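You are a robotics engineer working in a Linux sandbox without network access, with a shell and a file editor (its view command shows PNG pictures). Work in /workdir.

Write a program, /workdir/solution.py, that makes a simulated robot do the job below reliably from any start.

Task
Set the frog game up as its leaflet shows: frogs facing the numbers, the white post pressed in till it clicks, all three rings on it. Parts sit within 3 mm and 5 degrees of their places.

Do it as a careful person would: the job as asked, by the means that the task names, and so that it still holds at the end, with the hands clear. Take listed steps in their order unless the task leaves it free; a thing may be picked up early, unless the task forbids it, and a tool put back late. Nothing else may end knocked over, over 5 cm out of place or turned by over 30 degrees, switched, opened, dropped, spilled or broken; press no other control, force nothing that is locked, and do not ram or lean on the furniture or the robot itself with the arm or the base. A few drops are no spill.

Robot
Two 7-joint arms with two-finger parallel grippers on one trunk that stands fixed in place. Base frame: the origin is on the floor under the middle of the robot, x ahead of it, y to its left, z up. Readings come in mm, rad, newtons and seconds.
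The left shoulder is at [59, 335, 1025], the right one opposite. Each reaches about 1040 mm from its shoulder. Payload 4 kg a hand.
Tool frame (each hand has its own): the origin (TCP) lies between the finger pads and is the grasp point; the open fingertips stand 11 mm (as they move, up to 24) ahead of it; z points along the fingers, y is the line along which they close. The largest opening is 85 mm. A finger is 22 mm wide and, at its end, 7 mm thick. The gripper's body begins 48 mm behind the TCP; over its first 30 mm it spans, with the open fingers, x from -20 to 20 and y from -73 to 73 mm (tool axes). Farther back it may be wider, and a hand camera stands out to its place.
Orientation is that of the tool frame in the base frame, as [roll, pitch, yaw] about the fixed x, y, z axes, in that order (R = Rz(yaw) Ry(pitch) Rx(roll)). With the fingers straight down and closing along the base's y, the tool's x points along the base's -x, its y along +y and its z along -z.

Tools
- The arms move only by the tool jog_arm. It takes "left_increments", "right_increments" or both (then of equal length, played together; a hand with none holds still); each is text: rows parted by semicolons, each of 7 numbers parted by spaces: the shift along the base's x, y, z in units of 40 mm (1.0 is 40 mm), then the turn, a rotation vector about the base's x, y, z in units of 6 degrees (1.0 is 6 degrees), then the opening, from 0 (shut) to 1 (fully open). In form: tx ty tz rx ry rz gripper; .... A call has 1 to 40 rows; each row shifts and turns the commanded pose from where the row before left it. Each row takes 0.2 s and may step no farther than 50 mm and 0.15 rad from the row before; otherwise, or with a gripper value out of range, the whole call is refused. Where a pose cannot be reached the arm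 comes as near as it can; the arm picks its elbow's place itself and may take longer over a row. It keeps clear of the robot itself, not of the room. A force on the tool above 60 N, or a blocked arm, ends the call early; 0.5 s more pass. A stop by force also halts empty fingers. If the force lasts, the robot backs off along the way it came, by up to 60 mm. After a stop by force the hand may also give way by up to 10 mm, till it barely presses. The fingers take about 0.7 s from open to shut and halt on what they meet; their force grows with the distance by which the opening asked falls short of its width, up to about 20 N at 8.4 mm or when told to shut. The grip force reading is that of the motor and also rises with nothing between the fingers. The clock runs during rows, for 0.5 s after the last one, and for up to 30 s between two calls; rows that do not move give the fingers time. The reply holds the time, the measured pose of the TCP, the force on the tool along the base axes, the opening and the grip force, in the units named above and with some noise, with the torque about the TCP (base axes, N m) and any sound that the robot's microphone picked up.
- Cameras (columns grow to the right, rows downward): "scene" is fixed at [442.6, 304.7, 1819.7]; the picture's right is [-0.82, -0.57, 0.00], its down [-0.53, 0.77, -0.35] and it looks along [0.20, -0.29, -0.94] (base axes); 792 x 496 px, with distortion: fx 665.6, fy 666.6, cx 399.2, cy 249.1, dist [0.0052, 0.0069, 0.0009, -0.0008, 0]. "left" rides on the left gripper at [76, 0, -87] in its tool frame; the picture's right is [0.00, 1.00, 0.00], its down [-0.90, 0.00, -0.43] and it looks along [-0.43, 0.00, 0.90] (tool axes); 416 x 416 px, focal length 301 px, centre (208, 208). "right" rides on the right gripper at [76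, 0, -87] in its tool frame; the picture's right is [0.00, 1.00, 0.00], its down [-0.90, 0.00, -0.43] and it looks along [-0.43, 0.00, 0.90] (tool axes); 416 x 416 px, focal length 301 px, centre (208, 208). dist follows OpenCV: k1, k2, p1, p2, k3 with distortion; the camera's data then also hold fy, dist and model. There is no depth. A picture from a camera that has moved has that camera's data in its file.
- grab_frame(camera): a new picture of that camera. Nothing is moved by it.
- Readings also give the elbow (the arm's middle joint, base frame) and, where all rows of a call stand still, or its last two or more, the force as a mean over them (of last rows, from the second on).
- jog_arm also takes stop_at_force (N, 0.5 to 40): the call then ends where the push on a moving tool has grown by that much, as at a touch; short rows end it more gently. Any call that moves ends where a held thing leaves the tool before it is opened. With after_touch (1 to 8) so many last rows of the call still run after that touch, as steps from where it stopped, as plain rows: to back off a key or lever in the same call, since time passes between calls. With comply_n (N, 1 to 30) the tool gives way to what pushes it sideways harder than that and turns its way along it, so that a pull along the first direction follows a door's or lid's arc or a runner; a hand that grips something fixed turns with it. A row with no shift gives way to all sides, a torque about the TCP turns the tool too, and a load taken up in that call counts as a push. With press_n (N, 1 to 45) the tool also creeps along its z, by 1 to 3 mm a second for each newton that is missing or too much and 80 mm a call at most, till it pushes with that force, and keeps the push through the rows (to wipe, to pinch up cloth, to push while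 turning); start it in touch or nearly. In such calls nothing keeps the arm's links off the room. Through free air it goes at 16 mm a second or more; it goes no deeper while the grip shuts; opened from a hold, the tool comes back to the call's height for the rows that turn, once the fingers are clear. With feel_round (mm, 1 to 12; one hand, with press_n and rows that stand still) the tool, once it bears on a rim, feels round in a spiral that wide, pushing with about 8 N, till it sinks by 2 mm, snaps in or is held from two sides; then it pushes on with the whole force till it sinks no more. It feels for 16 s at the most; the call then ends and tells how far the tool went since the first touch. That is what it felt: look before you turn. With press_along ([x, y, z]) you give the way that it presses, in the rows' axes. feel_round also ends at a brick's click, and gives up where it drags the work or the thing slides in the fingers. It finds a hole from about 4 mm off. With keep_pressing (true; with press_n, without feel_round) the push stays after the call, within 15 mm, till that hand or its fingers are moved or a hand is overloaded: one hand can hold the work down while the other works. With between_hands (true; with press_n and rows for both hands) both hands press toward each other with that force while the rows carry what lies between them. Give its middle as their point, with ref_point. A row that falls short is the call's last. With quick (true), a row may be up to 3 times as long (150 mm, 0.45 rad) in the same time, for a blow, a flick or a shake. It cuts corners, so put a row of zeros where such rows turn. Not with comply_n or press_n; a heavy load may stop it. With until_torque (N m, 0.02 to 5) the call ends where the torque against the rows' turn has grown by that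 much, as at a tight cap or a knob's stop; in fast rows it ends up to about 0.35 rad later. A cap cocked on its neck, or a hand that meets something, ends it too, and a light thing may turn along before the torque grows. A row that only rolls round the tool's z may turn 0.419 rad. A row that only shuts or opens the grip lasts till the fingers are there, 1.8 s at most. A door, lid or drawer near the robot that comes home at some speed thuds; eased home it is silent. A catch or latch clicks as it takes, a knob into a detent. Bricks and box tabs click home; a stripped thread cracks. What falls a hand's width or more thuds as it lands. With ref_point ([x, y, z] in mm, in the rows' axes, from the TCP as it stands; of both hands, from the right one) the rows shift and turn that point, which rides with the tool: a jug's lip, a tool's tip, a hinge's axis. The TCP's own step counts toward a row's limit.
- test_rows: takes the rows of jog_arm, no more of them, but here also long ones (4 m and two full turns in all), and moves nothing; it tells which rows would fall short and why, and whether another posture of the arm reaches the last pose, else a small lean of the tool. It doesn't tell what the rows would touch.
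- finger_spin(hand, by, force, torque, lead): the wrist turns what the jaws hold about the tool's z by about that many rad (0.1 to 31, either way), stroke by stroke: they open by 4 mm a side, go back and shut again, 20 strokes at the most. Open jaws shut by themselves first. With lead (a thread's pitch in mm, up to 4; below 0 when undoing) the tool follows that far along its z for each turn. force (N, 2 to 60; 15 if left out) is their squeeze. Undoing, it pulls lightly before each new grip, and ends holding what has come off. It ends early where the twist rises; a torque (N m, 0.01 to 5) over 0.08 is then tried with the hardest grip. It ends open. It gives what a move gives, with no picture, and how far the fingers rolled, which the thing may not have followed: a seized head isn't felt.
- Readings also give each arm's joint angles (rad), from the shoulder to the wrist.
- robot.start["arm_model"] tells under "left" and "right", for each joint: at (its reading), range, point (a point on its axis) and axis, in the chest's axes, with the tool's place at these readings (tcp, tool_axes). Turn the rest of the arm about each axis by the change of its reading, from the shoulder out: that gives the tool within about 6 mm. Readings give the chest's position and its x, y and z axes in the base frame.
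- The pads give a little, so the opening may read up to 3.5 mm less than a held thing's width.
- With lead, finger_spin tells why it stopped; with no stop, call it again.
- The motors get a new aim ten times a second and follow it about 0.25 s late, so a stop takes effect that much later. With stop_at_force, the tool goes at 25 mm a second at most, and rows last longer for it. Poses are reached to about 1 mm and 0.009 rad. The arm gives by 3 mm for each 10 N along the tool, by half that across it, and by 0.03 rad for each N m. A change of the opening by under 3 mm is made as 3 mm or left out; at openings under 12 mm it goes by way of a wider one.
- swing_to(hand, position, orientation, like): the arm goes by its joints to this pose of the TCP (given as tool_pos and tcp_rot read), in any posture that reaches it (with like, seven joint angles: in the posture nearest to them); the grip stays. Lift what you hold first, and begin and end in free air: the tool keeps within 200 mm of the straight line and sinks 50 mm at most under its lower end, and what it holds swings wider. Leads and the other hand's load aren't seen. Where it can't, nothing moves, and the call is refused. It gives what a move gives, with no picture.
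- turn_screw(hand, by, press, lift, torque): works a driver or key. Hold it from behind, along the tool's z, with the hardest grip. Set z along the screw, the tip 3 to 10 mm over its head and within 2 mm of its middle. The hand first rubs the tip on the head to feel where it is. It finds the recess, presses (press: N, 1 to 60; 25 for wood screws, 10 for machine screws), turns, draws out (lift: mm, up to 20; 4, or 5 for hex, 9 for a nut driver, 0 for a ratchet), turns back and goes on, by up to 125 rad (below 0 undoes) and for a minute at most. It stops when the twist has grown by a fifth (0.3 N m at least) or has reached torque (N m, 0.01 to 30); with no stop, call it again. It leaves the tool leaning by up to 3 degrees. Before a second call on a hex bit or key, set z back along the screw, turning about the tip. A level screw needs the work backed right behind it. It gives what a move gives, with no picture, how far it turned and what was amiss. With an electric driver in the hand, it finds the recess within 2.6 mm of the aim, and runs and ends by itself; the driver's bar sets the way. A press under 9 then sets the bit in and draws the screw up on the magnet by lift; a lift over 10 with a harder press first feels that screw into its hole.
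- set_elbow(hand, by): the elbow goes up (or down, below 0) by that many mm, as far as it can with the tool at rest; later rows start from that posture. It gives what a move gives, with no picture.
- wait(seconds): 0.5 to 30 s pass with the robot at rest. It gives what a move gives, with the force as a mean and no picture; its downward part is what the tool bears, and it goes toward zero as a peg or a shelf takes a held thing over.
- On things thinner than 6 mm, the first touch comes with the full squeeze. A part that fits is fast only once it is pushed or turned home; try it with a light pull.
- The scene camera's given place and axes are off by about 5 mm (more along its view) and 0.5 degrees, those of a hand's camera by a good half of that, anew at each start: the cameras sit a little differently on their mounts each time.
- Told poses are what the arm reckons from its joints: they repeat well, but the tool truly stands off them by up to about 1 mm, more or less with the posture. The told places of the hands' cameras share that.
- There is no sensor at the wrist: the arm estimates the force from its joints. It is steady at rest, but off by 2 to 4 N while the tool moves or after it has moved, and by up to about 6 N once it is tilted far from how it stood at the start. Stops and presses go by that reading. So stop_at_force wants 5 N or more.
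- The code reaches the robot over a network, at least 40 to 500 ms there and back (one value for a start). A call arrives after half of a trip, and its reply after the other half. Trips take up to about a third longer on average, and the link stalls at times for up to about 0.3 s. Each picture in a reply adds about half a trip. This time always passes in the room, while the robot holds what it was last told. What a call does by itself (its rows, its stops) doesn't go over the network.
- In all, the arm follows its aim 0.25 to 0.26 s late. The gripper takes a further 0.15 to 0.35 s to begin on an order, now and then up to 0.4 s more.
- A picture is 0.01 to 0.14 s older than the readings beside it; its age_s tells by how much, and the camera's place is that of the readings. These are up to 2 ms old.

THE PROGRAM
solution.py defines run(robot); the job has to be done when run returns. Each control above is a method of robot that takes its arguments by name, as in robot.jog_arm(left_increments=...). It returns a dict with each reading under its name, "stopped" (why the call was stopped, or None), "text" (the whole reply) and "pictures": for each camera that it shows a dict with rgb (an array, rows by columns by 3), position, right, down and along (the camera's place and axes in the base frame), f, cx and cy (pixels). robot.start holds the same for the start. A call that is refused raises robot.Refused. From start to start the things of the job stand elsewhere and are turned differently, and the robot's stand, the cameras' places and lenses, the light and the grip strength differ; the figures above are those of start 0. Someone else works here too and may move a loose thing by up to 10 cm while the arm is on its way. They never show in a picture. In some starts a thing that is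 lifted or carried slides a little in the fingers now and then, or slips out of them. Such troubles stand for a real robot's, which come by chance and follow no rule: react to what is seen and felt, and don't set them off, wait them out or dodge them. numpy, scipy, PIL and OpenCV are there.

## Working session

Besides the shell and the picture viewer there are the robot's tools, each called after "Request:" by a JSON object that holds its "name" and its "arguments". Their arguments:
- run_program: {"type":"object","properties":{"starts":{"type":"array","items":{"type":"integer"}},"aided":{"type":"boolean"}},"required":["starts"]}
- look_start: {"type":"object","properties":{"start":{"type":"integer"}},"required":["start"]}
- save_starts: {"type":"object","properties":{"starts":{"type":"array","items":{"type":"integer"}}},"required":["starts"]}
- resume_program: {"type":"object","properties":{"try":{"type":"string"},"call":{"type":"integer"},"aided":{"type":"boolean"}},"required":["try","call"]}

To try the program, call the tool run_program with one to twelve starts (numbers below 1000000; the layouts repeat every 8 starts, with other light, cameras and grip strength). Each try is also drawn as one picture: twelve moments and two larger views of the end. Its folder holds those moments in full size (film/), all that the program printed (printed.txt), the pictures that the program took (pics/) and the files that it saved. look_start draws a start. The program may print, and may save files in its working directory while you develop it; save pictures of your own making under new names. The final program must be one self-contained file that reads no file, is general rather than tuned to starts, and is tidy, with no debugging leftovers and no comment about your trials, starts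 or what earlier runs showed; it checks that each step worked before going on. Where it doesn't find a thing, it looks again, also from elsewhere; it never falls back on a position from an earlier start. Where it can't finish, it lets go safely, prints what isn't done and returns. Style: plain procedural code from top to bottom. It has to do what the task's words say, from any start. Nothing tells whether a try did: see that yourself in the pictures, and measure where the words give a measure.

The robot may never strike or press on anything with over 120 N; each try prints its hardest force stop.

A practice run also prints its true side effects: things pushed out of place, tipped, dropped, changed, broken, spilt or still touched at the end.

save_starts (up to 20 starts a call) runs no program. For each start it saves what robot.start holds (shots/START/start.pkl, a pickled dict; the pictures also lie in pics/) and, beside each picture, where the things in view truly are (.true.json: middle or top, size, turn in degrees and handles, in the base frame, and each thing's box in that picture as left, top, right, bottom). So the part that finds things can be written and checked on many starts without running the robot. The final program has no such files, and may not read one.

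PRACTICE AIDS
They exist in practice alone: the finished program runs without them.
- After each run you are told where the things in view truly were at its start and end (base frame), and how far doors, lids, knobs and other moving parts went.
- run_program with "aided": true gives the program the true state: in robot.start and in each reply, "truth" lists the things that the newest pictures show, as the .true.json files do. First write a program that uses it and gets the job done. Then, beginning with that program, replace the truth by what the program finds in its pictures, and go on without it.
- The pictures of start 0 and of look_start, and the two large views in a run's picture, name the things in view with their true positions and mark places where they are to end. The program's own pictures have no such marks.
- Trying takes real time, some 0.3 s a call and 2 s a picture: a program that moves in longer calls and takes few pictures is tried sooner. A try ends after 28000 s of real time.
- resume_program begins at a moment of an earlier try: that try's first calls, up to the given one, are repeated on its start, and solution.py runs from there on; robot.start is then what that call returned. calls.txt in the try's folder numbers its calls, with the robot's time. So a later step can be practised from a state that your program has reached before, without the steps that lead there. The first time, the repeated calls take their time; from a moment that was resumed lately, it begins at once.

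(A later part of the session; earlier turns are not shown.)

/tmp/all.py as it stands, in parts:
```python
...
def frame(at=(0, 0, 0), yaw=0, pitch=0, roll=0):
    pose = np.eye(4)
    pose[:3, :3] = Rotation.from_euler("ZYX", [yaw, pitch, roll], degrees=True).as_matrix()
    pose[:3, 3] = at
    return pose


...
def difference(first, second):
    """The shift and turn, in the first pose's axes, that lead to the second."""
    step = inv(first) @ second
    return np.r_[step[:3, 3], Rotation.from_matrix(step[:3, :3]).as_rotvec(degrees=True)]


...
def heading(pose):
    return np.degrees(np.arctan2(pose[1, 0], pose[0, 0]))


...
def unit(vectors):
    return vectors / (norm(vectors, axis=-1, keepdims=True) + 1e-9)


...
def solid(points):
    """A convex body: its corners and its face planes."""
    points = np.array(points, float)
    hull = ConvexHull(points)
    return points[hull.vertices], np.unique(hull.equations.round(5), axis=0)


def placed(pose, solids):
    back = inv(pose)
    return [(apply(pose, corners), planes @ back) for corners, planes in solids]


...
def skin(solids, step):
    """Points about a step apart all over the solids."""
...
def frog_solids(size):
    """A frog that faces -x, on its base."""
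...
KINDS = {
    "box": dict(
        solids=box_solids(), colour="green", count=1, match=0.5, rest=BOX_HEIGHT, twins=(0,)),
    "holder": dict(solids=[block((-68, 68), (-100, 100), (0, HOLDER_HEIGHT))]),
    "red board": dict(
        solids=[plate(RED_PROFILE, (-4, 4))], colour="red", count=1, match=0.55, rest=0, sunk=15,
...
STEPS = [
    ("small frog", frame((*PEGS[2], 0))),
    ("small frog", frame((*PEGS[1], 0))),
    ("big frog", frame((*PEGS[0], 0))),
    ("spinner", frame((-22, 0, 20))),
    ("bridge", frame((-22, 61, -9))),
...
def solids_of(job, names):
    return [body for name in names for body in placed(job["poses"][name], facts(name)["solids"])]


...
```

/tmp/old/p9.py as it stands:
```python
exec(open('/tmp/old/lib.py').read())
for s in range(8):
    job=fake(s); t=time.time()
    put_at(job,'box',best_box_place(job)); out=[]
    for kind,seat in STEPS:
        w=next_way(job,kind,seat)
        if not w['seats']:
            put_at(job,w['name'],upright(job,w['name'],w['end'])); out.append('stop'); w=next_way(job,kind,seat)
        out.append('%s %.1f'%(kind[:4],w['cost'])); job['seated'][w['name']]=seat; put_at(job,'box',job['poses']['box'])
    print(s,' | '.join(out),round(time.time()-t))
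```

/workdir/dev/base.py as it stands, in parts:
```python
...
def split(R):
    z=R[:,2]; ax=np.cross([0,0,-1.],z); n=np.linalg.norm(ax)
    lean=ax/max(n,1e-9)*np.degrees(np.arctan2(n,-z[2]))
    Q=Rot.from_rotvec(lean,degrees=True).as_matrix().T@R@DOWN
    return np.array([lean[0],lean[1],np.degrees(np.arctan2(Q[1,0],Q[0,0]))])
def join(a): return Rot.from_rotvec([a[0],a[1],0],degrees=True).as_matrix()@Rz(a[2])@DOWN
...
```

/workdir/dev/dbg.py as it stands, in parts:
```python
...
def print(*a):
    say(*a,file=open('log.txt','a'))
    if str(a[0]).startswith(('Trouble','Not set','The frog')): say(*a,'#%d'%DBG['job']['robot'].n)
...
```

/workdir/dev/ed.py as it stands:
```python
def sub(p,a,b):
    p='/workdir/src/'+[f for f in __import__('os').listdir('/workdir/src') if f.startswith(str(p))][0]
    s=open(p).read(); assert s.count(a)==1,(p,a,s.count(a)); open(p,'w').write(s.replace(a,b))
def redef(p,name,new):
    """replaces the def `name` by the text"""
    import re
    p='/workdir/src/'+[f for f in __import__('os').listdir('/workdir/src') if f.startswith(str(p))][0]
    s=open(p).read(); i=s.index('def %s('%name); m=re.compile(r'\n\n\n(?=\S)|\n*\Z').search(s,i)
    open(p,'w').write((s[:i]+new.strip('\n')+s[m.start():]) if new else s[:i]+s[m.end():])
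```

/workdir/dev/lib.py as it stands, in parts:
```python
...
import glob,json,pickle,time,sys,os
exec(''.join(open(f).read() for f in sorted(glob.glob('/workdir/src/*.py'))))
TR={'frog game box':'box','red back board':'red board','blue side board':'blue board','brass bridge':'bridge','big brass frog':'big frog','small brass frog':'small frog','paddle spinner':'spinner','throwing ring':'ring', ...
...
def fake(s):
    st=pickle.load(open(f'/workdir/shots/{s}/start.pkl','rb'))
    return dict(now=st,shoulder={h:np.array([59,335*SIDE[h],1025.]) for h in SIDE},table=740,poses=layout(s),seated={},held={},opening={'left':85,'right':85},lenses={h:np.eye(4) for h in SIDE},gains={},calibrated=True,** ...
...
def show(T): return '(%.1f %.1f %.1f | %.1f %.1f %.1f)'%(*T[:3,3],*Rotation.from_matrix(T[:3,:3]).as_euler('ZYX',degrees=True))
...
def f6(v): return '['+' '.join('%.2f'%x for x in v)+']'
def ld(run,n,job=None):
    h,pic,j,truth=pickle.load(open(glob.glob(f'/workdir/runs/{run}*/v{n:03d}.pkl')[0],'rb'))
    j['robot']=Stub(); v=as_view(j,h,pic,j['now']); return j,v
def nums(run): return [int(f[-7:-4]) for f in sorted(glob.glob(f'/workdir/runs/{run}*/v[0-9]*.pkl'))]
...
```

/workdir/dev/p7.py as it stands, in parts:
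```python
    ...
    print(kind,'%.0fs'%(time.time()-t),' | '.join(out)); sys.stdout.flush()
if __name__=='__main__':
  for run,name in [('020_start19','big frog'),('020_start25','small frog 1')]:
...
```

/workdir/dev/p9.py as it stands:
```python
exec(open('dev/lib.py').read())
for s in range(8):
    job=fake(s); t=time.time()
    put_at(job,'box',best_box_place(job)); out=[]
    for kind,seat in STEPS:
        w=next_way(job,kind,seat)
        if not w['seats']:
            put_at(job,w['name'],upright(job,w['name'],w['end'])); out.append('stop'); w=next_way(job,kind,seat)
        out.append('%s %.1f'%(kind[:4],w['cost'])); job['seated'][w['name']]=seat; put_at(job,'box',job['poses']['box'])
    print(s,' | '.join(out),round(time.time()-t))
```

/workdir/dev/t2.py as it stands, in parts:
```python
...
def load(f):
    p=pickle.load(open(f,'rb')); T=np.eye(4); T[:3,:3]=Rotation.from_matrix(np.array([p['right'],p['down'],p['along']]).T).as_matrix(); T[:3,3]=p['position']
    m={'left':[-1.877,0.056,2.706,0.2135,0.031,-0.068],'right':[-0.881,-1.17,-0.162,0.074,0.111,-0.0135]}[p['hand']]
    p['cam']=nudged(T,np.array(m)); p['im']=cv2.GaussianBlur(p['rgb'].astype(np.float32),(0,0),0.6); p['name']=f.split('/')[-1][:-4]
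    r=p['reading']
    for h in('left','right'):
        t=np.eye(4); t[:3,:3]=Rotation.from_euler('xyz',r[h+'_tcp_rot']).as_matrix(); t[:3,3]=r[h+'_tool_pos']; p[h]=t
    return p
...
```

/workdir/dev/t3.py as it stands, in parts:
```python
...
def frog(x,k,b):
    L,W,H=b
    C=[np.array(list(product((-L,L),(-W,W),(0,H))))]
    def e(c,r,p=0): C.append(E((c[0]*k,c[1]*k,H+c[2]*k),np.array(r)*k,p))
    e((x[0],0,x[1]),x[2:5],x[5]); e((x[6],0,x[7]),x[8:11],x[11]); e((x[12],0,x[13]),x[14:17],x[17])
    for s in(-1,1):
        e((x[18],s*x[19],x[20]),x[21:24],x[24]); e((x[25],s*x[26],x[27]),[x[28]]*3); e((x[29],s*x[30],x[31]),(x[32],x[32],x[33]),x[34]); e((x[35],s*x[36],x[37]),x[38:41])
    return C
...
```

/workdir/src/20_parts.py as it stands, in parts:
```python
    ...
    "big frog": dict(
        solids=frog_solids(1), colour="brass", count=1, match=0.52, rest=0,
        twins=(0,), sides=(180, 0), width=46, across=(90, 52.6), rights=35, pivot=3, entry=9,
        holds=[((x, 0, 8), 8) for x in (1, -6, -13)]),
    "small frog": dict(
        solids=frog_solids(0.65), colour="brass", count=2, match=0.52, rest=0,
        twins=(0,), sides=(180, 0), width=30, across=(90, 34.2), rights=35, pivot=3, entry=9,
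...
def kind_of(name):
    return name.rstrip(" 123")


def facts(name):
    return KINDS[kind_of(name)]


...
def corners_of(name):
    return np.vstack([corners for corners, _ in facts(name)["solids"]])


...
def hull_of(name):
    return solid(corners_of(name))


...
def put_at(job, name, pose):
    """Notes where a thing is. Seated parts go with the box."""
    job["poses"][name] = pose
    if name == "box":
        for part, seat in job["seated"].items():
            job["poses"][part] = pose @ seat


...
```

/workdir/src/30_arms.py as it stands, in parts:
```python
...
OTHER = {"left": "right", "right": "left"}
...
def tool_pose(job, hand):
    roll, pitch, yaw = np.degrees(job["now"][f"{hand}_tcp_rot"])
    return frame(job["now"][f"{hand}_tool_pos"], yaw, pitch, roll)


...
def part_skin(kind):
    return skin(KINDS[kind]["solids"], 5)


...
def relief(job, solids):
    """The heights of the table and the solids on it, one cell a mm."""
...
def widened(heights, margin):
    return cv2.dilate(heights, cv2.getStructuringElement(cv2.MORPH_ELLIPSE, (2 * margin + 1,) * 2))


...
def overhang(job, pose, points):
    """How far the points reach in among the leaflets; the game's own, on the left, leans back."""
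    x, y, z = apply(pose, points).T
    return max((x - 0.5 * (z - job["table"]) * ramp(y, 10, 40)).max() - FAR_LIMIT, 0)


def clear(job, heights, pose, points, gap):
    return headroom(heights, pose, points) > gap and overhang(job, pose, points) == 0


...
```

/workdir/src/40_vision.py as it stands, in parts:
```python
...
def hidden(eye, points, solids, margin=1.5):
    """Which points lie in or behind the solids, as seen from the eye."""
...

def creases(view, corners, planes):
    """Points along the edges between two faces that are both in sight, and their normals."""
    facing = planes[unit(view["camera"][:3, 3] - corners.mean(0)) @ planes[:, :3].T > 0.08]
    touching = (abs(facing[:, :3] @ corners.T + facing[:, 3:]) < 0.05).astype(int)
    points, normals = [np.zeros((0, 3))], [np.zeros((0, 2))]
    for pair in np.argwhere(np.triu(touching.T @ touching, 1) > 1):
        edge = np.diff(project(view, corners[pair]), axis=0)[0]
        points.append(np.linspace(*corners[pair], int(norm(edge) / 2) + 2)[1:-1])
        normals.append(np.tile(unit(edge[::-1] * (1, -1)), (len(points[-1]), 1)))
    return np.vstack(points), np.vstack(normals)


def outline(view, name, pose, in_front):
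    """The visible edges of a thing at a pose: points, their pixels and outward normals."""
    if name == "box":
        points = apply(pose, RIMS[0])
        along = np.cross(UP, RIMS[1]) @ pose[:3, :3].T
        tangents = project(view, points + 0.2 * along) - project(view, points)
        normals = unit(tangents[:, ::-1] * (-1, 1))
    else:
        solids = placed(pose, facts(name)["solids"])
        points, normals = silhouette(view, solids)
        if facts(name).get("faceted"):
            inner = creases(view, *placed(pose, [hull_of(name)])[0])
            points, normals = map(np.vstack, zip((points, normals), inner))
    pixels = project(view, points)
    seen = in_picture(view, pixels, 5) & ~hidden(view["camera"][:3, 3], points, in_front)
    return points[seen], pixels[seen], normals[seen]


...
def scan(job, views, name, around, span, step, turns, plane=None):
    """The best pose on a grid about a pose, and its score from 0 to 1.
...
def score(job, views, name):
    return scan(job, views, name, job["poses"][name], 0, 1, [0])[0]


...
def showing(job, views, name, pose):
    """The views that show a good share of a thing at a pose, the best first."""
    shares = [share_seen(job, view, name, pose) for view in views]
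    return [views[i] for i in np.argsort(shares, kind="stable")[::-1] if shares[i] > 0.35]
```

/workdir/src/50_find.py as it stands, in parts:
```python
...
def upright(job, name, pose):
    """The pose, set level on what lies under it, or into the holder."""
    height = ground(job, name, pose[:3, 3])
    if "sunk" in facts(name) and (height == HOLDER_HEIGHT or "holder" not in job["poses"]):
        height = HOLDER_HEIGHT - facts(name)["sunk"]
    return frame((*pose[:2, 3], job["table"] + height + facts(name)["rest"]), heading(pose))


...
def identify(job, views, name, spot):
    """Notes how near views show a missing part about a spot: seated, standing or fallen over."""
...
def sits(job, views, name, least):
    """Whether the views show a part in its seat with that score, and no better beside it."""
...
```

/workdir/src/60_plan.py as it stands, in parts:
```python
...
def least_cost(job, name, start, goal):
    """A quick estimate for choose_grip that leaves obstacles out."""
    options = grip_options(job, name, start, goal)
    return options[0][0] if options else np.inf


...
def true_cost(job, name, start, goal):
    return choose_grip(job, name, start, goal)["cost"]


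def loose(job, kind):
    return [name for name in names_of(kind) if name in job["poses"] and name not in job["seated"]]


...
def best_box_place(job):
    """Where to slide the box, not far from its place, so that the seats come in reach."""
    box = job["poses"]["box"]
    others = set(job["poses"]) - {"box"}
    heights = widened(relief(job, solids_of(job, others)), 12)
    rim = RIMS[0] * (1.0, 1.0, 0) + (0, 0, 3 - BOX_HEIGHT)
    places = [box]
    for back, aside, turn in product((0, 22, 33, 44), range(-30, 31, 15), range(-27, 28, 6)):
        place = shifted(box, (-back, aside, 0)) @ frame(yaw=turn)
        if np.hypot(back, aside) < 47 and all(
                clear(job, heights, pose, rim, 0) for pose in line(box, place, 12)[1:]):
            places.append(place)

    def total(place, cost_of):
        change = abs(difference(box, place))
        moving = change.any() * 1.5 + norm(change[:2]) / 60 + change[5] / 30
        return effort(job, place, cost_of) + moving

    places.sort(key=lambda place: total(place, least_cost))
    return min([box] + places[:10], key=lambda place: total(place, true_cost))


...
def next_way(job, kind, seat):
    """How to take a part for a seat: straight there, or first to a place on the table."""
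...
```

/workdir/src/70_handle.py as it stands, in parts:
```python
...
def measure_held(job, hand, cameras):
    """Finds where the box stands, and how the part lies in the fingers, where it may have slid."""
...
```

```bash
cd /workdir; cat dev/b1.py; cat dev/b2.py
```

```text
exec(open('dev/lib.py').read())
ims=[]
for a in sys.argv[1:]:
    s,n=a.split(':'); run=s if '_' in s else '021_start'+s; n=int(n)
    for m in (n-1,n):
        j,v=ld(run,m); (name,_),=j['held'].values(); P=j['poses'][name]; c=project(v,apply(P,size_of(name)[0])); r=(size_of(name)[1]+12)*v['focus']/norm(P[:3,3]-v['camera'][:3,3]); k=150/r
        im=cv2.warpAffine(v['raw'],np.array([[k,0,150-k*c[0]],[0,k,150-k*c[1]]]),(300,300),flags=cv2.INTER_CUBIC)
        pts,px,nr=outline(v,name,P,blockers(j,v,name,P))
        for q in ((px-c)*k+150).round().astype(int): cv2.circle(im,tuple(q),1,(0,255,255),-1)
        ims.append(label(im,a+' '+str(m)))
save(ims,4)
exec(open('dev/lib.py').read())
if len(sys.argv)>2: exec(open(sys.argv[2]).read())
kind=sys.argv[1]; out=[]
for run in sorted(glob.glob('runs/021*')):
    run=run[5:]; N=nums(run); prev=None; seq=[]
    raw={n:pickle.load(open(f'runs/{run}/v{n:03d}.pkl','rb')) for n in N}
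    for n in N:
        j=raw[n][2]
        if not j['held']: prev=None; continue
        (hand,(name,ih)),=j['held'].items()
        if kind_of(name)!=kind or raw[n][0]!=hand or n+1 not in raw or not j['way']['seats'] : continue
        if norm((j['poses']['box']@j['way']['end']-j['poses'][name])[:3,3])>60: continue
        job,v1=ld(run,n); _,v2=ld(run,n+1); job['now']=raw[n+1][2]['now']
        if prev is None: k=0; first=ih
        else: k+=1; job['held'][hand]=(name,prev)
        if k>2: continue
        put_at(job,name,tool_pose(job,hand)@job['held'][hand][1])
        q=[v1,v2]; tv=take_view; take_view=lambda job,c:q.pop(0)
        try: measure_held(job,hand,[hand,OTHER[hand]]); ok=1
        except RuntimeError: ok=0
        take_view=tv; prev=job['held'][hand][1]
        d=difference(first,prev); seq.append('%s%s'%(f6(d[[1,2,3]]),'' if ok else '!'))
        if k==2:
            e=difference(job['poses']['box']@job['way']['end'],job['poses'][name]); out.append(e)
            print(run[9:],n,' '.join(seq),'seat',f6(e[:4]),'%.2f'%score(job,[v1,v2],name)); seq=[]
out=np.array(out); print(np.sqrt((out**2).mean(0)).round(2),(norm(out[:,:3],axis=1)>3.8).sum(),len(out))
```

```bash
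cd /workdir; python dev/b1.py 023_start41:88 023_start40:89 023_start45:88 023_start43:94
```

```text
(no output)
```

View /workdir/v/a.png

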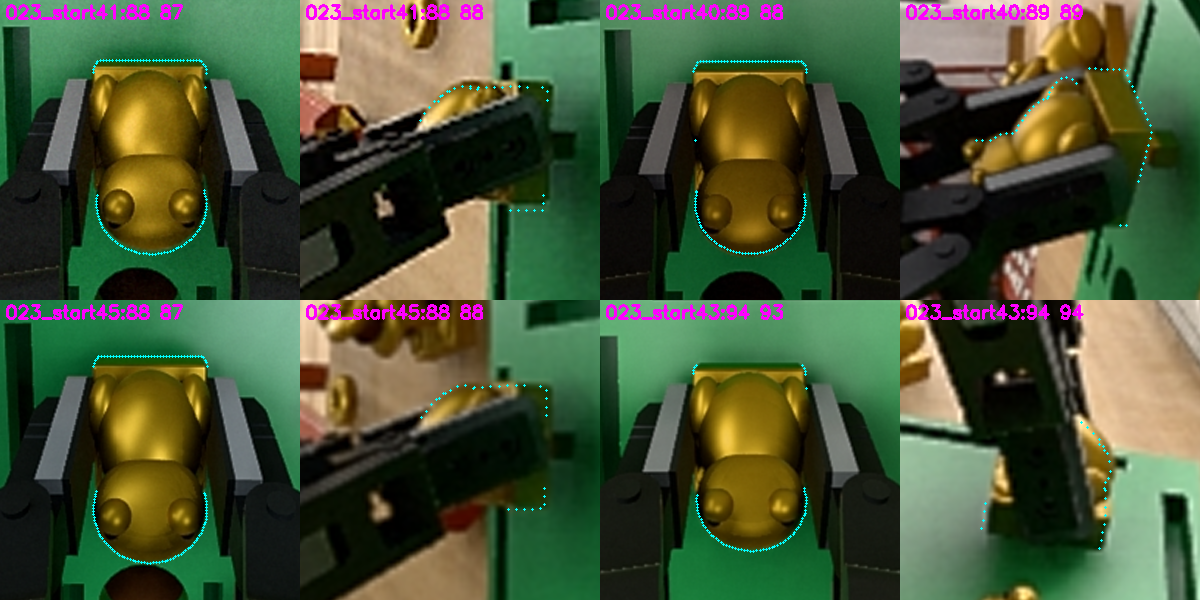

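```bash
cd /workdir; cp -r src bak/src_023; cat dev/f4.py; cat > dev/b3.py <<'E'
import sys
exec(open('dev/lib.py').read().replace('/workdir/src/','/workdir/'+sys.argv[2]+'/'))
kind=sys.argv[1]; out=[]; pre=[]; sc=[]
for run in sorted(glob.glob('runs/02[13]*')):
    run=run[5:]; N=nums(run); prev=None; seq=[]
    raw={n:pickle.load(open(f'runs/{run}/v{n:03d}.pkl','rb')) for n in N}
    for n in N:
        j=raw[n][2]
        if not j['held']: prev=None; continue
        (hand,(name,ih)),=j['held'].items()
        if kind_of(name)!=kind or raw[n][0]!=hand or n+1 not in raw or not j['way']['seats'] : continue
        if norm((j['poses']['box']@j['way']['end']-j['poses'][name])[:3,3])>60: continue
        job,v1=ld(run,n); _,v2=ld(run,n+1); job['now']=raw[n+1][2]['now']
        if prev is None: k=0; first=ih
        else: k+=1; job['held'][hand]=(name,prev)
        if k>2: continue
        put_at(job,name,tool_pose(job,hand)@job['held'][hand][1])
        q=[v1,v2]; tv=take_view; take_view=lambda job,c:q.pop(0)
        try: measure_held(job,hand,[hand,OTHER[hand]]); ok=1
        except RuntimeError: ok=0
        take_view=tv; prev=job['held'][hand][1]
        d=difference(first,prev); seq.append('%s%s'%(f6(d[[0,2,4]]),'' if ok else '!')); sc.append(score(job,[v1,v2],name))
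        if k==1: before=prev
        if k==2:
            e=difference(job['poses']['box']@job['way']['end'],job['poses'][name]); out.append(e)
            e1=difference(job['poses']['box']@job['way']['end'],tool_pose(job,hand)@before); pre.append(e1)
            if norm(e1[:2])>2 or norm(e[:3])>3 or '!' in ''.join(seq): print(run[9:],n,' '.join(seq),'seat',f6(e[:3]),f6(e1[:3]),'%.2f'%sc[-1])
            seq=[]
out=np.array(out); pre=np.array(pre); print('after',np.sqrt((out**2).mean(0)).round(2),(norm(out[:,:3],axis=1)>3.8).sum(),len(out),'before',np.sqrt((pre**2).mean(0)).round(2),'scores',np.percentile(sc,[0,10,50,90]).round(2))
E
python - <<'E'
exec(open('dev/ed.py').read())
redef(20,'hull_of','''
def facets_of(name):
    """The solid whose edges show on a faceted part, and after it those that may cover them."""
    return facts(name)["solids"] if "frog" in name else [solid(corners_of(name))]
''')
sub(40,'''            inner = creases(view, *placed(pose, [hull_of(name)])[0])
''','''            inner = creases(view, placed(pose, facets_of(name)))
''')
sub(40,'''def creases(view, corners, planes):
    """Points along the edges between two faces that are both in sight, and their normals."""
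    facing = planes[unit(view["camera"][:3, 3] - corners.mean(0)) @ planes[:, :3].T > 0.08]
''','''def creases(view, solids):
    """Points along the first solid's edges between two faces in sight, and their normals."""
    eye, (corners, planes) = view["camera"][:3, 3], solids[0]
    facing = planes[unit(eye - corners.mean(0)) @ planes[:, :3].T > 0.08]
''')
sub(40,'''        normals.append(np.tile(unit(edge[::-1] * (1, -1)), (len(points[-1]), 1)))
    return np.vstack(points), np.vstack(normals)
''','''        normals.append(np.tile(unit(edge[::-1] * (1, -1)), (len(points[-1]), 1)))
    seen = ~hidden(eye, np.vstack(points), solids[1:], 0)
    return np.vstack(points)[seen], np.vstack(normals)[seen]
''')
s=open('src/20_parts.py').read()
s=s.replace('rights=35, pivot=3, entry=9,\n        holds=','rights=35, pivot=3, entry=9,\n        faceted=True, holds=')
open('src/20_parts.py','w').write(s)
E
(python dev/b3.py "small frog" bak/src_023 > /tmp/o1.txt 2>&1 &) ; python dev/b3.py "small frog" src > /tmp/o2.txt 2>&1; sleep 5; cat /tmp/o1.txt; echo; cat /tmp/o2.txt
```

```text
exec(open('dev/lib.py').read())
runs=[r[5:] for p in sys.argv[2:] for r in sorted(glob.glob('runs/%s*'%p))][int(sys.argv[1])::2]
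L={s:layout(s) for s in range(8)}; mins={}
for run in runs:
    N=nums(run)[:12]; job,_=ld(run,nums(run)[12]); s=int(run.split('start')[1])%8
    views=[ld(run,n)[1] for n in N]
    for v in views: v['camera']=v['told']@job['lenses'][v['hand']]
    job['poses']={'box':L[s]['box']}; job['held']={}; job['seated']={}
    fit(job,views,{'box':ON_TABLE}); find_standing(job,views); out=[]
    for name,P in job['poses'].items():
        if name in('holder','box'): continue
        k=kind_of(name); T=[L[s][n] for n in names_of(k) if n in L[s]]
        d=min((abs(difference(t@frame(yaw=tw),P)) for t in T for tw in facts(k)['twins']),key=lambda d:norm(d[:2])+d[5]/50)
        sc=score(job,showing(job,views,name,P)[:4],name); mins.setdefault(k,[]).append(sc)
        if norm(d[:2])>3 or (d[5]>5 and k not in('ring','post')): out.append('%s %s %.2f'%(name,f6(d),sc))
    print(run,'missing',lost_parts(job),out); sys.stdout.flush()
print({k:(round(float(min(v)),2),round(float(np.median(v)),2)) for k,v in mins.items()})
33 93 [0.28 0.61 -0.17] [-2.55 1.01 4.56] [-0.15 0.55 1.55] seat [0.27 -0.47 1.70] [-2.16 -0.53 1.96] 0.72
36 96 [0.15 -0.16 -0.21] [-2.24 0.29 3.58] [-2.31 0.26 3.84] seat [-1.95 -0.51 1.73] [-1.89 -0.70 1.77] 0.85
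43 93 [0.51 0.04 -0.28] [0.21 0.15 -0.17] [-5.21 -1.56 7.21] seat [-5.21 -0.32 -1.21] [0.20 -0.34 0.53] 0.75
48 97 [-2.39 0.02 3.77] [-2.29 -0.14 3.90] [-2.26 0.18 4.28] seat [-2.23 -0.23 1.63] [-2.23 -0.18 1.31] 0.81
after [1.   0.3  0.95 0.25 1.49 0.24] 1 48 before [0.92 0.38 0.88 0.24 1.61 0.19] scores [0.67 0.73 0.8  0.85]

48 97 [-1.11 1.44 3.09] [-1.36 0.79 3.33] [-1.71 1.25 4.42] seat [-1.77 -0.39 2.73] [-1.38 -0.26 2.30] 0.75
after [0.58 0.29 0.94 0.26 1.32 0.37] 0 48 before [0.79 0.39 1.   0.24 1.62 0.33] scores [0.54 0.64 0.71 0.77]
```

```bash
cd /workdir; (timeout 570 python dev/f4.py 0 023 021_start3[0-3] > /tmp/o1.txt 2>&1 &) ; timeout 570 python dev/f4.py 1 023 021_start3[0-3] > /tmp/o2.txt 2>&1; sleep 8; cat /tmp/o1.txt; echo; cat /tmp/o2.txt
```

```text
023_start40 missing [] []
023_start42 missing [] []
023_start44 missing [] []
023_start46 missing [] []
023_start48 missing [] []
023_start50 missing [] []

023_start41 missing [] []
023_start43 missing [] []
023_start45 missing [] []
023_start47 missing [] []
023_start49 missing [] []
023_start51 missing [] []
```

```bash
cd /workdir; cat > dev/b4.py <<'E'
import sys
exec(open('dev/lib.py').read().replace('/workdir/src/','/workdir/'+sys.argv[1]+'/'))
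S={}
for run in sorted(glob.glob('runs/02[13]*')):
    run=run[5:]; N=nums(run); job,_=ld(run,N[12]); views=[ld(run,n)[1] for n in N[:12]]
    for v in views: v['camera']=v['told']@job['lenses'][v['hand']]
    for name in job['poses']:
        if 'frog' in name:
            vs=showing(job,views,name,job['poses'][name])[:4]; S.setdefault('far '+name[:3],[]).append(scan(job,vs,name,job['poses'][name],2,1,(-3,0,3))[0])
    was=0
    for i,n in enumerate(N):
        j=pickle.load(open(f'runs/{run}/v{n:03d}.pkl','rb'))[2]; k=len(j['seated'])
        if k>was and k<=3:
            j,v=ld(run,n); vs=[v,ld(run,N[i+1])[1]]; name=list(j['seated'])[-1]
            S.setdefault('seat '+name[:3],[]).append(score(j,vs,name)); S.setdefault('sits',[]).append(float(sits(j,vs,name,.416)))
        was=k
        if not j['held'] and i+1<len(N) and i>11 and k<3:
            j2=pickle.load(open(f'runs/{run}/v{N[i+1]:03d}.pkl','rb'))[2]
            if j2['held'] and N[i+1]-n<13:
                (name,_),=j2['held'].values(); j,v=ld(run,n)
                if 'frog' in name: S.setdefault('pick '+name[:3],[]).append(scan(j,[v],name,j['poses'][name],6,1,(-4,-2,0,2,4))[0])
    j,v=ld(run,N[-1]); vs=[v,ld(run,N[-2])[1]]
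    for name in j['seated']:
        if 'frog' in name and showing(j,vs,name,j['poses'][name]): S.setdefault('end '+name[:3],[]).append(score(j,vs,name)); S.setdefault('endsits',[]).append(float(sits(j,showing(j,vs,name,j['poses'][name]),name,.26)))
for k,v in sorted(S.items()): print(k,len(v),np.percentile(v,[0,10,50]).round(2))
E
(python dev/b4.py bak/src_023 > /tmp/o1.txt 2>&1 &) ; python dev/b4.py src > /tmp/o2.txt 2>&1; sleep 3; paste /tmp/o1.txt /tmp/o2.txt; cat dev/f5.py | head -30
```

```text
end big 24 [0.44 0.54 0.61]	end big 24 [0.53 0.59 0.64]
end sma 48 [0.48 0.53 0.62]	end sma 48 [0.52 0.55 0.63]
endsits 72 [1. 1. 1.]	endsits 72 [1. 1. 1.]
far big 24 [0.59 0.64 0.69]	far big 24 [0.53 0.59 0.64]
far sma 48 [0.56 0.61 0.67]	far sma 48 [0.49 0.54 0.59]
pick big 25 [0.73 0.78 0.81]	pick big 25 [0.73 0.73 0.81]
pick sma 48 [0.52 0.62 0.72]	pick sma 48 [0.48 0.59 0.68]
seat big 24 [0.54 0.73 0.8 ]	seat big 24 [0.53 0.69 0.74]
seat sma 48 [0.69 0.76 0.8 ]	seat sma 48 [0.6  0.63 0.68]
sits 72 [1. 1. 1.]	sits 72 [1. 1. 1.]
exec(open('dev/lib.py').read())
ims=[]
for run in ['021_start36','019_start18']:
    N=nums(run)[:12]; job,_=ld(run,nums(run)[12]); s=int(run.split('start')[1])%8; L=layout(s)
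    views=[ld(run,n)[1] for n in N]
    for v in views: v['camera']=v['told']@job['lenses'][v['hand']]
    job['poses']={'box':L['box']}; job['held']={}; job['seated']={}
    fit(job,views,{'box':ON_TABLE})
    print([ (round(search(job,views,'red board',p)[0],2),show(search(job,views,'red board',p)[1])) for p in seeds(job,views,'red board')])
    seek(job,views,['red board']); print(show(job['poses']['red board']),show(L['red board']))
    face_print(job, views)
    job["poses"]["holder"] = job["poses"]["red board"] @ frame((-52, 0, 0))
    put_at(job, "red board", upright(job, "red board", job["poses"]["red board"]))
    fit(job, views, {"red board": ON_TABLE}); print(show(job['poses']['red board']))
    S=showing(job,views,'red board',job['poses']['red board']); ims+=[overlay(job,v,['red board']) for v in (S+S+S)[:3]]
save(ims,3)
```

```bash
cd /workdir; python - <<'E'
exec(open('dev/ed.py').read())
sub(20,'solids=frog_solids(1), colour="brass", count=1, match=0.52','solids=frog_solids(1), colour="brass", count=1, match=0.5')
sub(20,'solids=frog_solids(0.65), colour="brass", count=2, match=0.52','solids=frog_solids(0.65), colour="brass", count=2, match=0.46')
E
cat > dev/b5.py <<'E'
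import sys,re
exec(open('dev/lib.py').read())
cases=[(f.split('/')[1],m) for f in sorted(glob.glob('runs/02[0123]*/log.txt')) for m in re.finditer(r'#(\d+) identify (.*frog[ 12]*?) \[(.*?)\] -> (.*)',open(f).read())]
for run,m in cases[int(sys.argv[1])::2]:
    n=int(m[1]); N=[k for k in nums(run) if k<=n][-3:]; views=[ld(run,k)[1] for k in N]; job,_=ld(run,N[-1]); name=m[2].strip()
    job['poses'].pop(name,None); identify(job,views,name,np.array(m[3].split(),float))
    print(run,n,name,m[4][:70],'=>',*((show(job['poses'][name]),'%.2f'%score(job,views,name)) if name in job['poses'] else ['no'])); sys.stdout.flush()
E
(timeout 560 python dev/b5.py 0 > /tmp/o1.txt 2>&1 &) ; timeout 560 python dev/b5.py 1 > /tmp/o2.txt 2>&1; sleep 15; sort /tmp/o1.txt /tmp/o2.txt
```

```text
020_start19 104 big frog (693.7 222.4 777.7 | -109.7 47.6 159.8) tilt 129 score 0.73  => (694.2 222.3 777.5 | -110.3 48.2 158.6) 0.66
020_start23 163 small frog 1 (559.7 334.8 758.8 | -84.3 -3.8 100.5) tilt 100 score 0.67  => (559.7 334.8 758.6 | -84.4 -3.9 100.1) 0.68
020_start23 218 small frog 1 (546.9 53.8 759.0 | -60.0 -2.8 101.0) tilt 101 score 0.73  => (546.9 53.8 758.1 | -60.1 -3.6 99.5) 0.71
020_start25 96 small frog 1 (694.7 175.9 767.3 | -113.4 46.9 160.3) tilt 130 score 0.64  => (695.0 175.5 766.6 | -114.2 48.9 158.7) 0.58
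022_start19 100 big frog (686.5 229.2 779.6 | -98.6 45.5 178.8) tilt 135 score 0.73  => (686.8 229.1 779.0 | -98.9 46.2 178.2) 0.68
022_start19 215 big frog (760.6 340.9 740.1 | 59.9 0.0 -0.0) tilt 0 score 0.77  => (760.7 341.0 740.1 | 59.9 0.0 -0.0) 0.71
022_start25 101 small frog 1 (653.6 186.7 740.2 | -18.0 -0.0 0.0) tilt 0 score 0.65  => (653.7 186.8 740.2 | -17.8 -0.0 0.0) 0.60
022_start25 86 small frog 1 no 0.29 => no
022_start25 92 small frog 1 no 0.36 => no
023_start42 128 big frog (797.7 171.2 740.1 | 1.0 0.0 -0.0) tilt 0 score 0.77  => (797.8 171.2 740.1 | 0.8 0.0 -0.0) 0.70
023_start43 149 big frog (654.9 303.9 739.9 | 34.3 0.0 0.0) tilt 0 score 0.74  => (655.0 304.0 739.9 | 34.5 0.0 0.0) 0.67
023_start49 133 big frog (782.9 160.9 740.7 | 15.6 0.0 0.0) tilt 0 score 0.72  => (783.0 161.2 740.6 | 15.5 0.0 0.0) 0.68
```

```bash
cd /workdir; python - <<'E'
exec(open('dev/ed.py').read())
sub(60,'product((0, 22, 33, 44), range(-30, 31, 15), range(-27, 28, 6))','product((0, 22, 32, 42), range(-30, 31, 15), range(-25, 26, 5))')
sub(60,'np.hypot(back, aside) < 47','np.hypot(back, aside) < 45')
E
python dev/p9.py
```

```text
0 smal 0.3 | smal 0.4 | big  2.8 | spin 1.9 | brid 0.6 | brid 0.9 | red  0.8 | blue 1.1 | blue 0.9 | post 0.1 | ring 0.1 | ring 0.1 | ring 0.2 10
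1 smal 0.9 | smal 0.2 | big  2.8 | spin 2.0 | brid 0.4 | brid 0.9 | red  2.6 | blue 0.7 | blue 0.7 | post 0.1 | ring 0.1 | ring 0.2 | ring 0.4 10
2 smal 0.3 | smal 0.3 | big  2.7 | spin 2.4 | brid 0.6 | brid 1.1 | red  4.1 | blue 1.1 | blue 0.9 | post 0.1 | ring 0.2 | ring 0.2 | ring 0.2 10
3 smal 0.3 | smal 0.2 | big  2.7 | spin 2.4 | brid 0.5 | brid 0.5 | red  2.7 | blue 0.8 | blue 0.8 | post 0.1 | ring 0.1 | ring 0.2 | ring 0.4 11
4 smal 0.1 | smal 0.1 | big  3.1 | spin 2.0 | brid 0.5 | brid 0.8 | red  0.7 | blue 1.6 | blue 1.7 | post 0.1 | ring 0.1 | ring 0.2 | ring 0.3 10
5 smal 1.7 | smal 0.2 | big  2.7 | spin 1.7 | brid 0.5 | brid 0.8 | red  3.2 | blue 0.7 | blue 0.7 | post 0.1 | ring 0.2 | ring 0.2 | ring 0.5 11
6 smal 0.5 | smal 0.3 | big  3.0 | spin 1.9 | brid 0.4 | brid 0.5 | red  2.7 | blue 5.7 | blue 4.3 | post 0.1 | ring 0.1 | ring 0.2 | ring 0.2 10
7 smal 0.5 | smal 0.8 | big  2.9 | spin 2.0 | brid 1.0 | brid 1.3 | stop | red  1.4 | blue 1.5 | blue 0.7 | post 0.1 | ring 0.1 | ring 0.1 | ring 0.3 13
```

```bash
cd /workdir; cat > dev/p10.py <<'E'
exec(open('dev/lib.py').read())
def rnd(seed):
    R=np.random.default_rng(seed); job=fake(seed%8); P=job['poses']; U=R.uniform
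    old=dict(P); H=old['holder']
    while True:
        P.clear(); P['box']=frame((U(715,785),U(-40,10),804),U(-25,25))
        h=frame((U(660,760),U(-345,-260),740),U(-35,30)); P['holder']=h
        for n in ('red board','blue board 1','blue board 2','post'): P[n]=h@inv(H)@old[n]
        hs=widened(relief(job,solids_of(job,['box'])),20)
        if clear(job,hs,h,skin(KINDS['holder']['solids'],6),-1) and overhang(job,P['box'],corners_of('box'))<25: break
    for n in old:
        if n in P: continue
        hs=widened(relief(job,solids_of(job,P)),25)
        for _ in range(500):
            xy=(U(690,835),U(130,400)) if 'frog' in n else (U(520,690),U(-440,-130)) if 'bridge' in n else (U(520,720),U(40,390))
            T=frame((*xy,740+facts(n)['rest']),U(-40,40))
            if clear(job,hs,T,part_skin(kind_of(n)),-1): break
        P[n]=T
    return job
if __name__=='__main__':
  for s in range(int(sys.argv[1]),int(sys.argv[2]),2):
    job=rnd(s); t=time.time(); b=job['poses']['box']; h=job['poses']['holder']
    put_at(job,'box',best_box_place(job)); out=[]
    try:
      for kind,seat in STEPS:
        for _ in range(3):
            w=next_way(job,kind,seat)
            if w['seats']: break
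            put_at(job,w['name'],upright(job,w['name'],w['end'])); out.append('stop')
        if w['cost']>4.5: out.append('%s %.1f'%(kind[:5],w['cost']))
        job['seated'][w['name']]=seat; put_at(job,'box',job['poses']['box'])
    except RuntimeError as e: out.append('FAIL '+str(e))
    c=job['poses']['box']
    print(s,'box %.0f %.0f %.0f > %.0f %.0f %.0f holder %.0f %.0f %.0f'%(*b[:2,3],heading(b),*c[:2,3],heading(c),*h[:2,3],heading(h)),' | '.join(out),round(time.time()-t)); sys.stdout.flush()
E
(timeout 560 python dev/p10.py 0 60 > /tmp/o1.txt 2>&1 &) ; timeout 560 python dev/p10.py 1 60 > /tmp/o2.txt 2>&1; sleep 10; sort -n /tmp/o1.txt /tmp/o2.txt | grep -E "stop|FAIL|\.[0-9]|Error"; cat /tmp/o1.txt /tmp/o2.txt | wc -l
```

```text
1 box 751 8 -18 > 719 -22 -18 holder 755 -318 -7 FAIL no grip brings a red board to its seat 10
4 box 727 -10 10 > 685 -10 -15 holder 754 -288 -26 stop 18
6 box 762 -24 9 > 720 -24 9 holder 672 -341 20 red b 4.7 11
9 box 776 -26 5 > 734 -11 10 holder 738 -284 24 red b 5.4 9
10 box 763 2 -4 > 721 -13 -19 holder 756 -275 -13 stop 19
13 box 776 3 16 > 776 3 16 holder 686 -338 27 red b 6.9 9
14 box 773 -22 10 > 731 -37 -15 holder 746 -290 1 FAIL no grip brings a red board to its seat 6
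16 box 755 -18 -20 > 713 -18 -25 holder 695 -292 -34 stop 16
21 box 770 -10 10 > 728 -25 -15 holder 669 -291 29 stop 11
22 box 741 -30 -21 > 699 -30 -21 holder 725 -306 29 stop 12
23 box 764 -8 -19 > 732 -23 -29 holder 671 -289 20 red b 5.5 7
27 box 764 -24 -19 > 764 -24 -19 holder 692 -266 16 spinn 5.0 | stop | red b 5.4 11
30 box 738 -35 -5 > 696 -50 -25 holder 719 -324 7 stop 11
34 box 715 4 -13 > 683 4 7 holder 725 -304 16 red b 5.1 8
35 box 739 -17 22 > 707 -17 -3 holder 755 -337 -35 red b 4.6 | stop 19
37 box 764 -7 -22 > 722 -22 -22 holder 730 -318 -6 red b 5.4 8
38 box 773 -15 -3 > 731 -0 -23 holder 708 -334 -30 FAIL no grip brings a small frog to its seat 16
43 box 761 -38 -24 > 739 -38 -24 holder 744 -295 -20 stop 16
44 box 724 -27 -5 > 682 -27 -20 holder 757 -331 21 stop 13
45 box 755 -14 13 > 713 -14 -12 holder 741 -302 16 stop 12
46 box 759 -1 1 > 717 -16 -19 holder 735 -270 -3 FAIL no grip brings a red board to its seat 6
49 box 740 -10 -5 > 708 5 -25 holder 722 -289 -34 stop 16
50 box 770 2 2 > 728 -13 -18 holder 757 -325 7 FAIL no grip brings a red board to its seat 9
51 box 781 -25 -12 > 739 -25 13 holder 682 -278 -21 stop 11
53 box 716 -4 -8 > 684 -4 -13 holder 753 -336 8 FAIL no grip brings a red board to its seat 7
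55 box 773 4 -14 > 731 -11 -19 holder 683 -303 14 stop 11
57 box 763 -17 17 > 741 -17 27 holder 694 -312 -25 stop | FAIL no grip brings a bridge to its seat 15
60
```

```bash
cd /workdir; cat > dev/p11.py <<'E'
__name__='x'
exec(open('dev/p10.py').read())
for s in map(int,sys.argv[1:]):
    job=rnd(s); put_at(job,'box',best_box_place(job))
    for kind,seat in STEPS:
        try:
            for _ in range(3):
                w=next_way(job,kind,seat)
                if w['seats']: break
                put_at(job,w['name'],upright(job,w['name'],w['end']))
        except RuntimeError:
            g=job['poses']['box']@seat
            for n in loose(job,kind):
                P=job['poses'][n]; print(s,n,show(P),'pick %.1f/%.1f'%(least_cost(job,n,P,P),true_cost(job,n,P,P)),'put',show(g),'%.1f/%.1f'%(least_cost(job,n,g,g),true_cost(job,n,g,g)))
                print('    near',[(m,(job['poses'][m]-P)[:2,3].round().tolist()) for m in job['poses'] if m!=n and norm((job['poses'][m]-P)[:2,3])<170 and m not in job['seated']])
            break
        job['seated'][w['name']]=seat; put_at(job,'box',job['poses']['box'])
E
(python dev/p11.py 1 14 38 46 > /tmp/o1.txt 2>&1 &) ; python dev/p11.py 50 53 57 > /tmp/o2.txt 2>&1; sleep 12; cat /tmp/o1.txt /tmp/o2.txt
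```

```text
1 red board (806.4 -325.3 745.0 | -7.5 0.0 0.0) pick inf/inf put (804.5 -50.0 793.0 | -17.8 0.0 0.0) 0.8/0.8
    near [('holder', [-52.0, 7.0]), ('blue board 1', [-48.0, 26.0]), ('blue board 2', [-100.0, 34.0]), ('post', [-102.0, -68.0])]
14 red board (798.0 -289.9 745.0 | 0.6 0.0 0.0) pick inf/inf put (818.2 -60.0 793.0 | -14.9 0.0 0.0) 2.0/2.0
    near [('holder', [-52.0, -1.0]), ('blue board 1', [-52.0, 18.0]), ('blue board 2', [-104.0, 17.0]), ('post', [-91.0, -82.0])]
38 small frog 2 (733.2 157.1 740.0 | 3.6 0.0 0.0) pick 0.0/inf put (800.2 33.6 804.0 | -23.1 0.0 0.0) 0.0/0.0
    near [('box', [-2.0, -157.0]), ('big frog', [-24.0, 131.0]), ('ring 1', [-139.0, -46.0])]
46 red board (786.8 -272.5 745.0 | -2.6 0.0 0.0) pick inf/inf put (801.9 -46.2 793.0 | -19.4 0.0 0.0) 0.7/0.7
    near [('holder', [-52.0, 2.0]), ('blue board 1', [-51.0, 21.0]), ('blue board 2', [-103.0, 23.0]), ('post', [-95.0, -77.0])]
50 red board (809.0 -318.5 745.0 | 7.1 0.0 0.0) pick inf/inf put (813.9 -40.5 793.0 | -17.6 0.0 0.0) 1.2/1.2
    near [('holder', [-52.0, -6.0]), ('blue board 1', [-54.0, 12.0]), ('blue board 2', [-106.0, 6.0]), ('post', [-81.0, -92.0])]
53 red board (804.8 -328.6 745.0 | 8.3 0.0 0.0) pick inf/inf put (771.3 -25.0 793.0 | -13.4 0.0 0.0) 0.5/0.5
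    near [('holder', [-51.0, -8.0]), ('blue board 1', [-55.0, 12.0]), ('blue board 2', [-106.0, 5.0]), ('post', [-79.0, -92.0])]
57 bridge 2 (655.4 -142.6 740.0 | 7.1 0.0 0.0) pick 0.4/inf put (749.1 -80.9 795.0 | 27.1 0.0 0.0) 0.5/0.5
    near [('box', [85.0, 126.0]), ('blue board 1', [47.0, -151.0]), ('blue board 2', [0.0, -129.0])]
```

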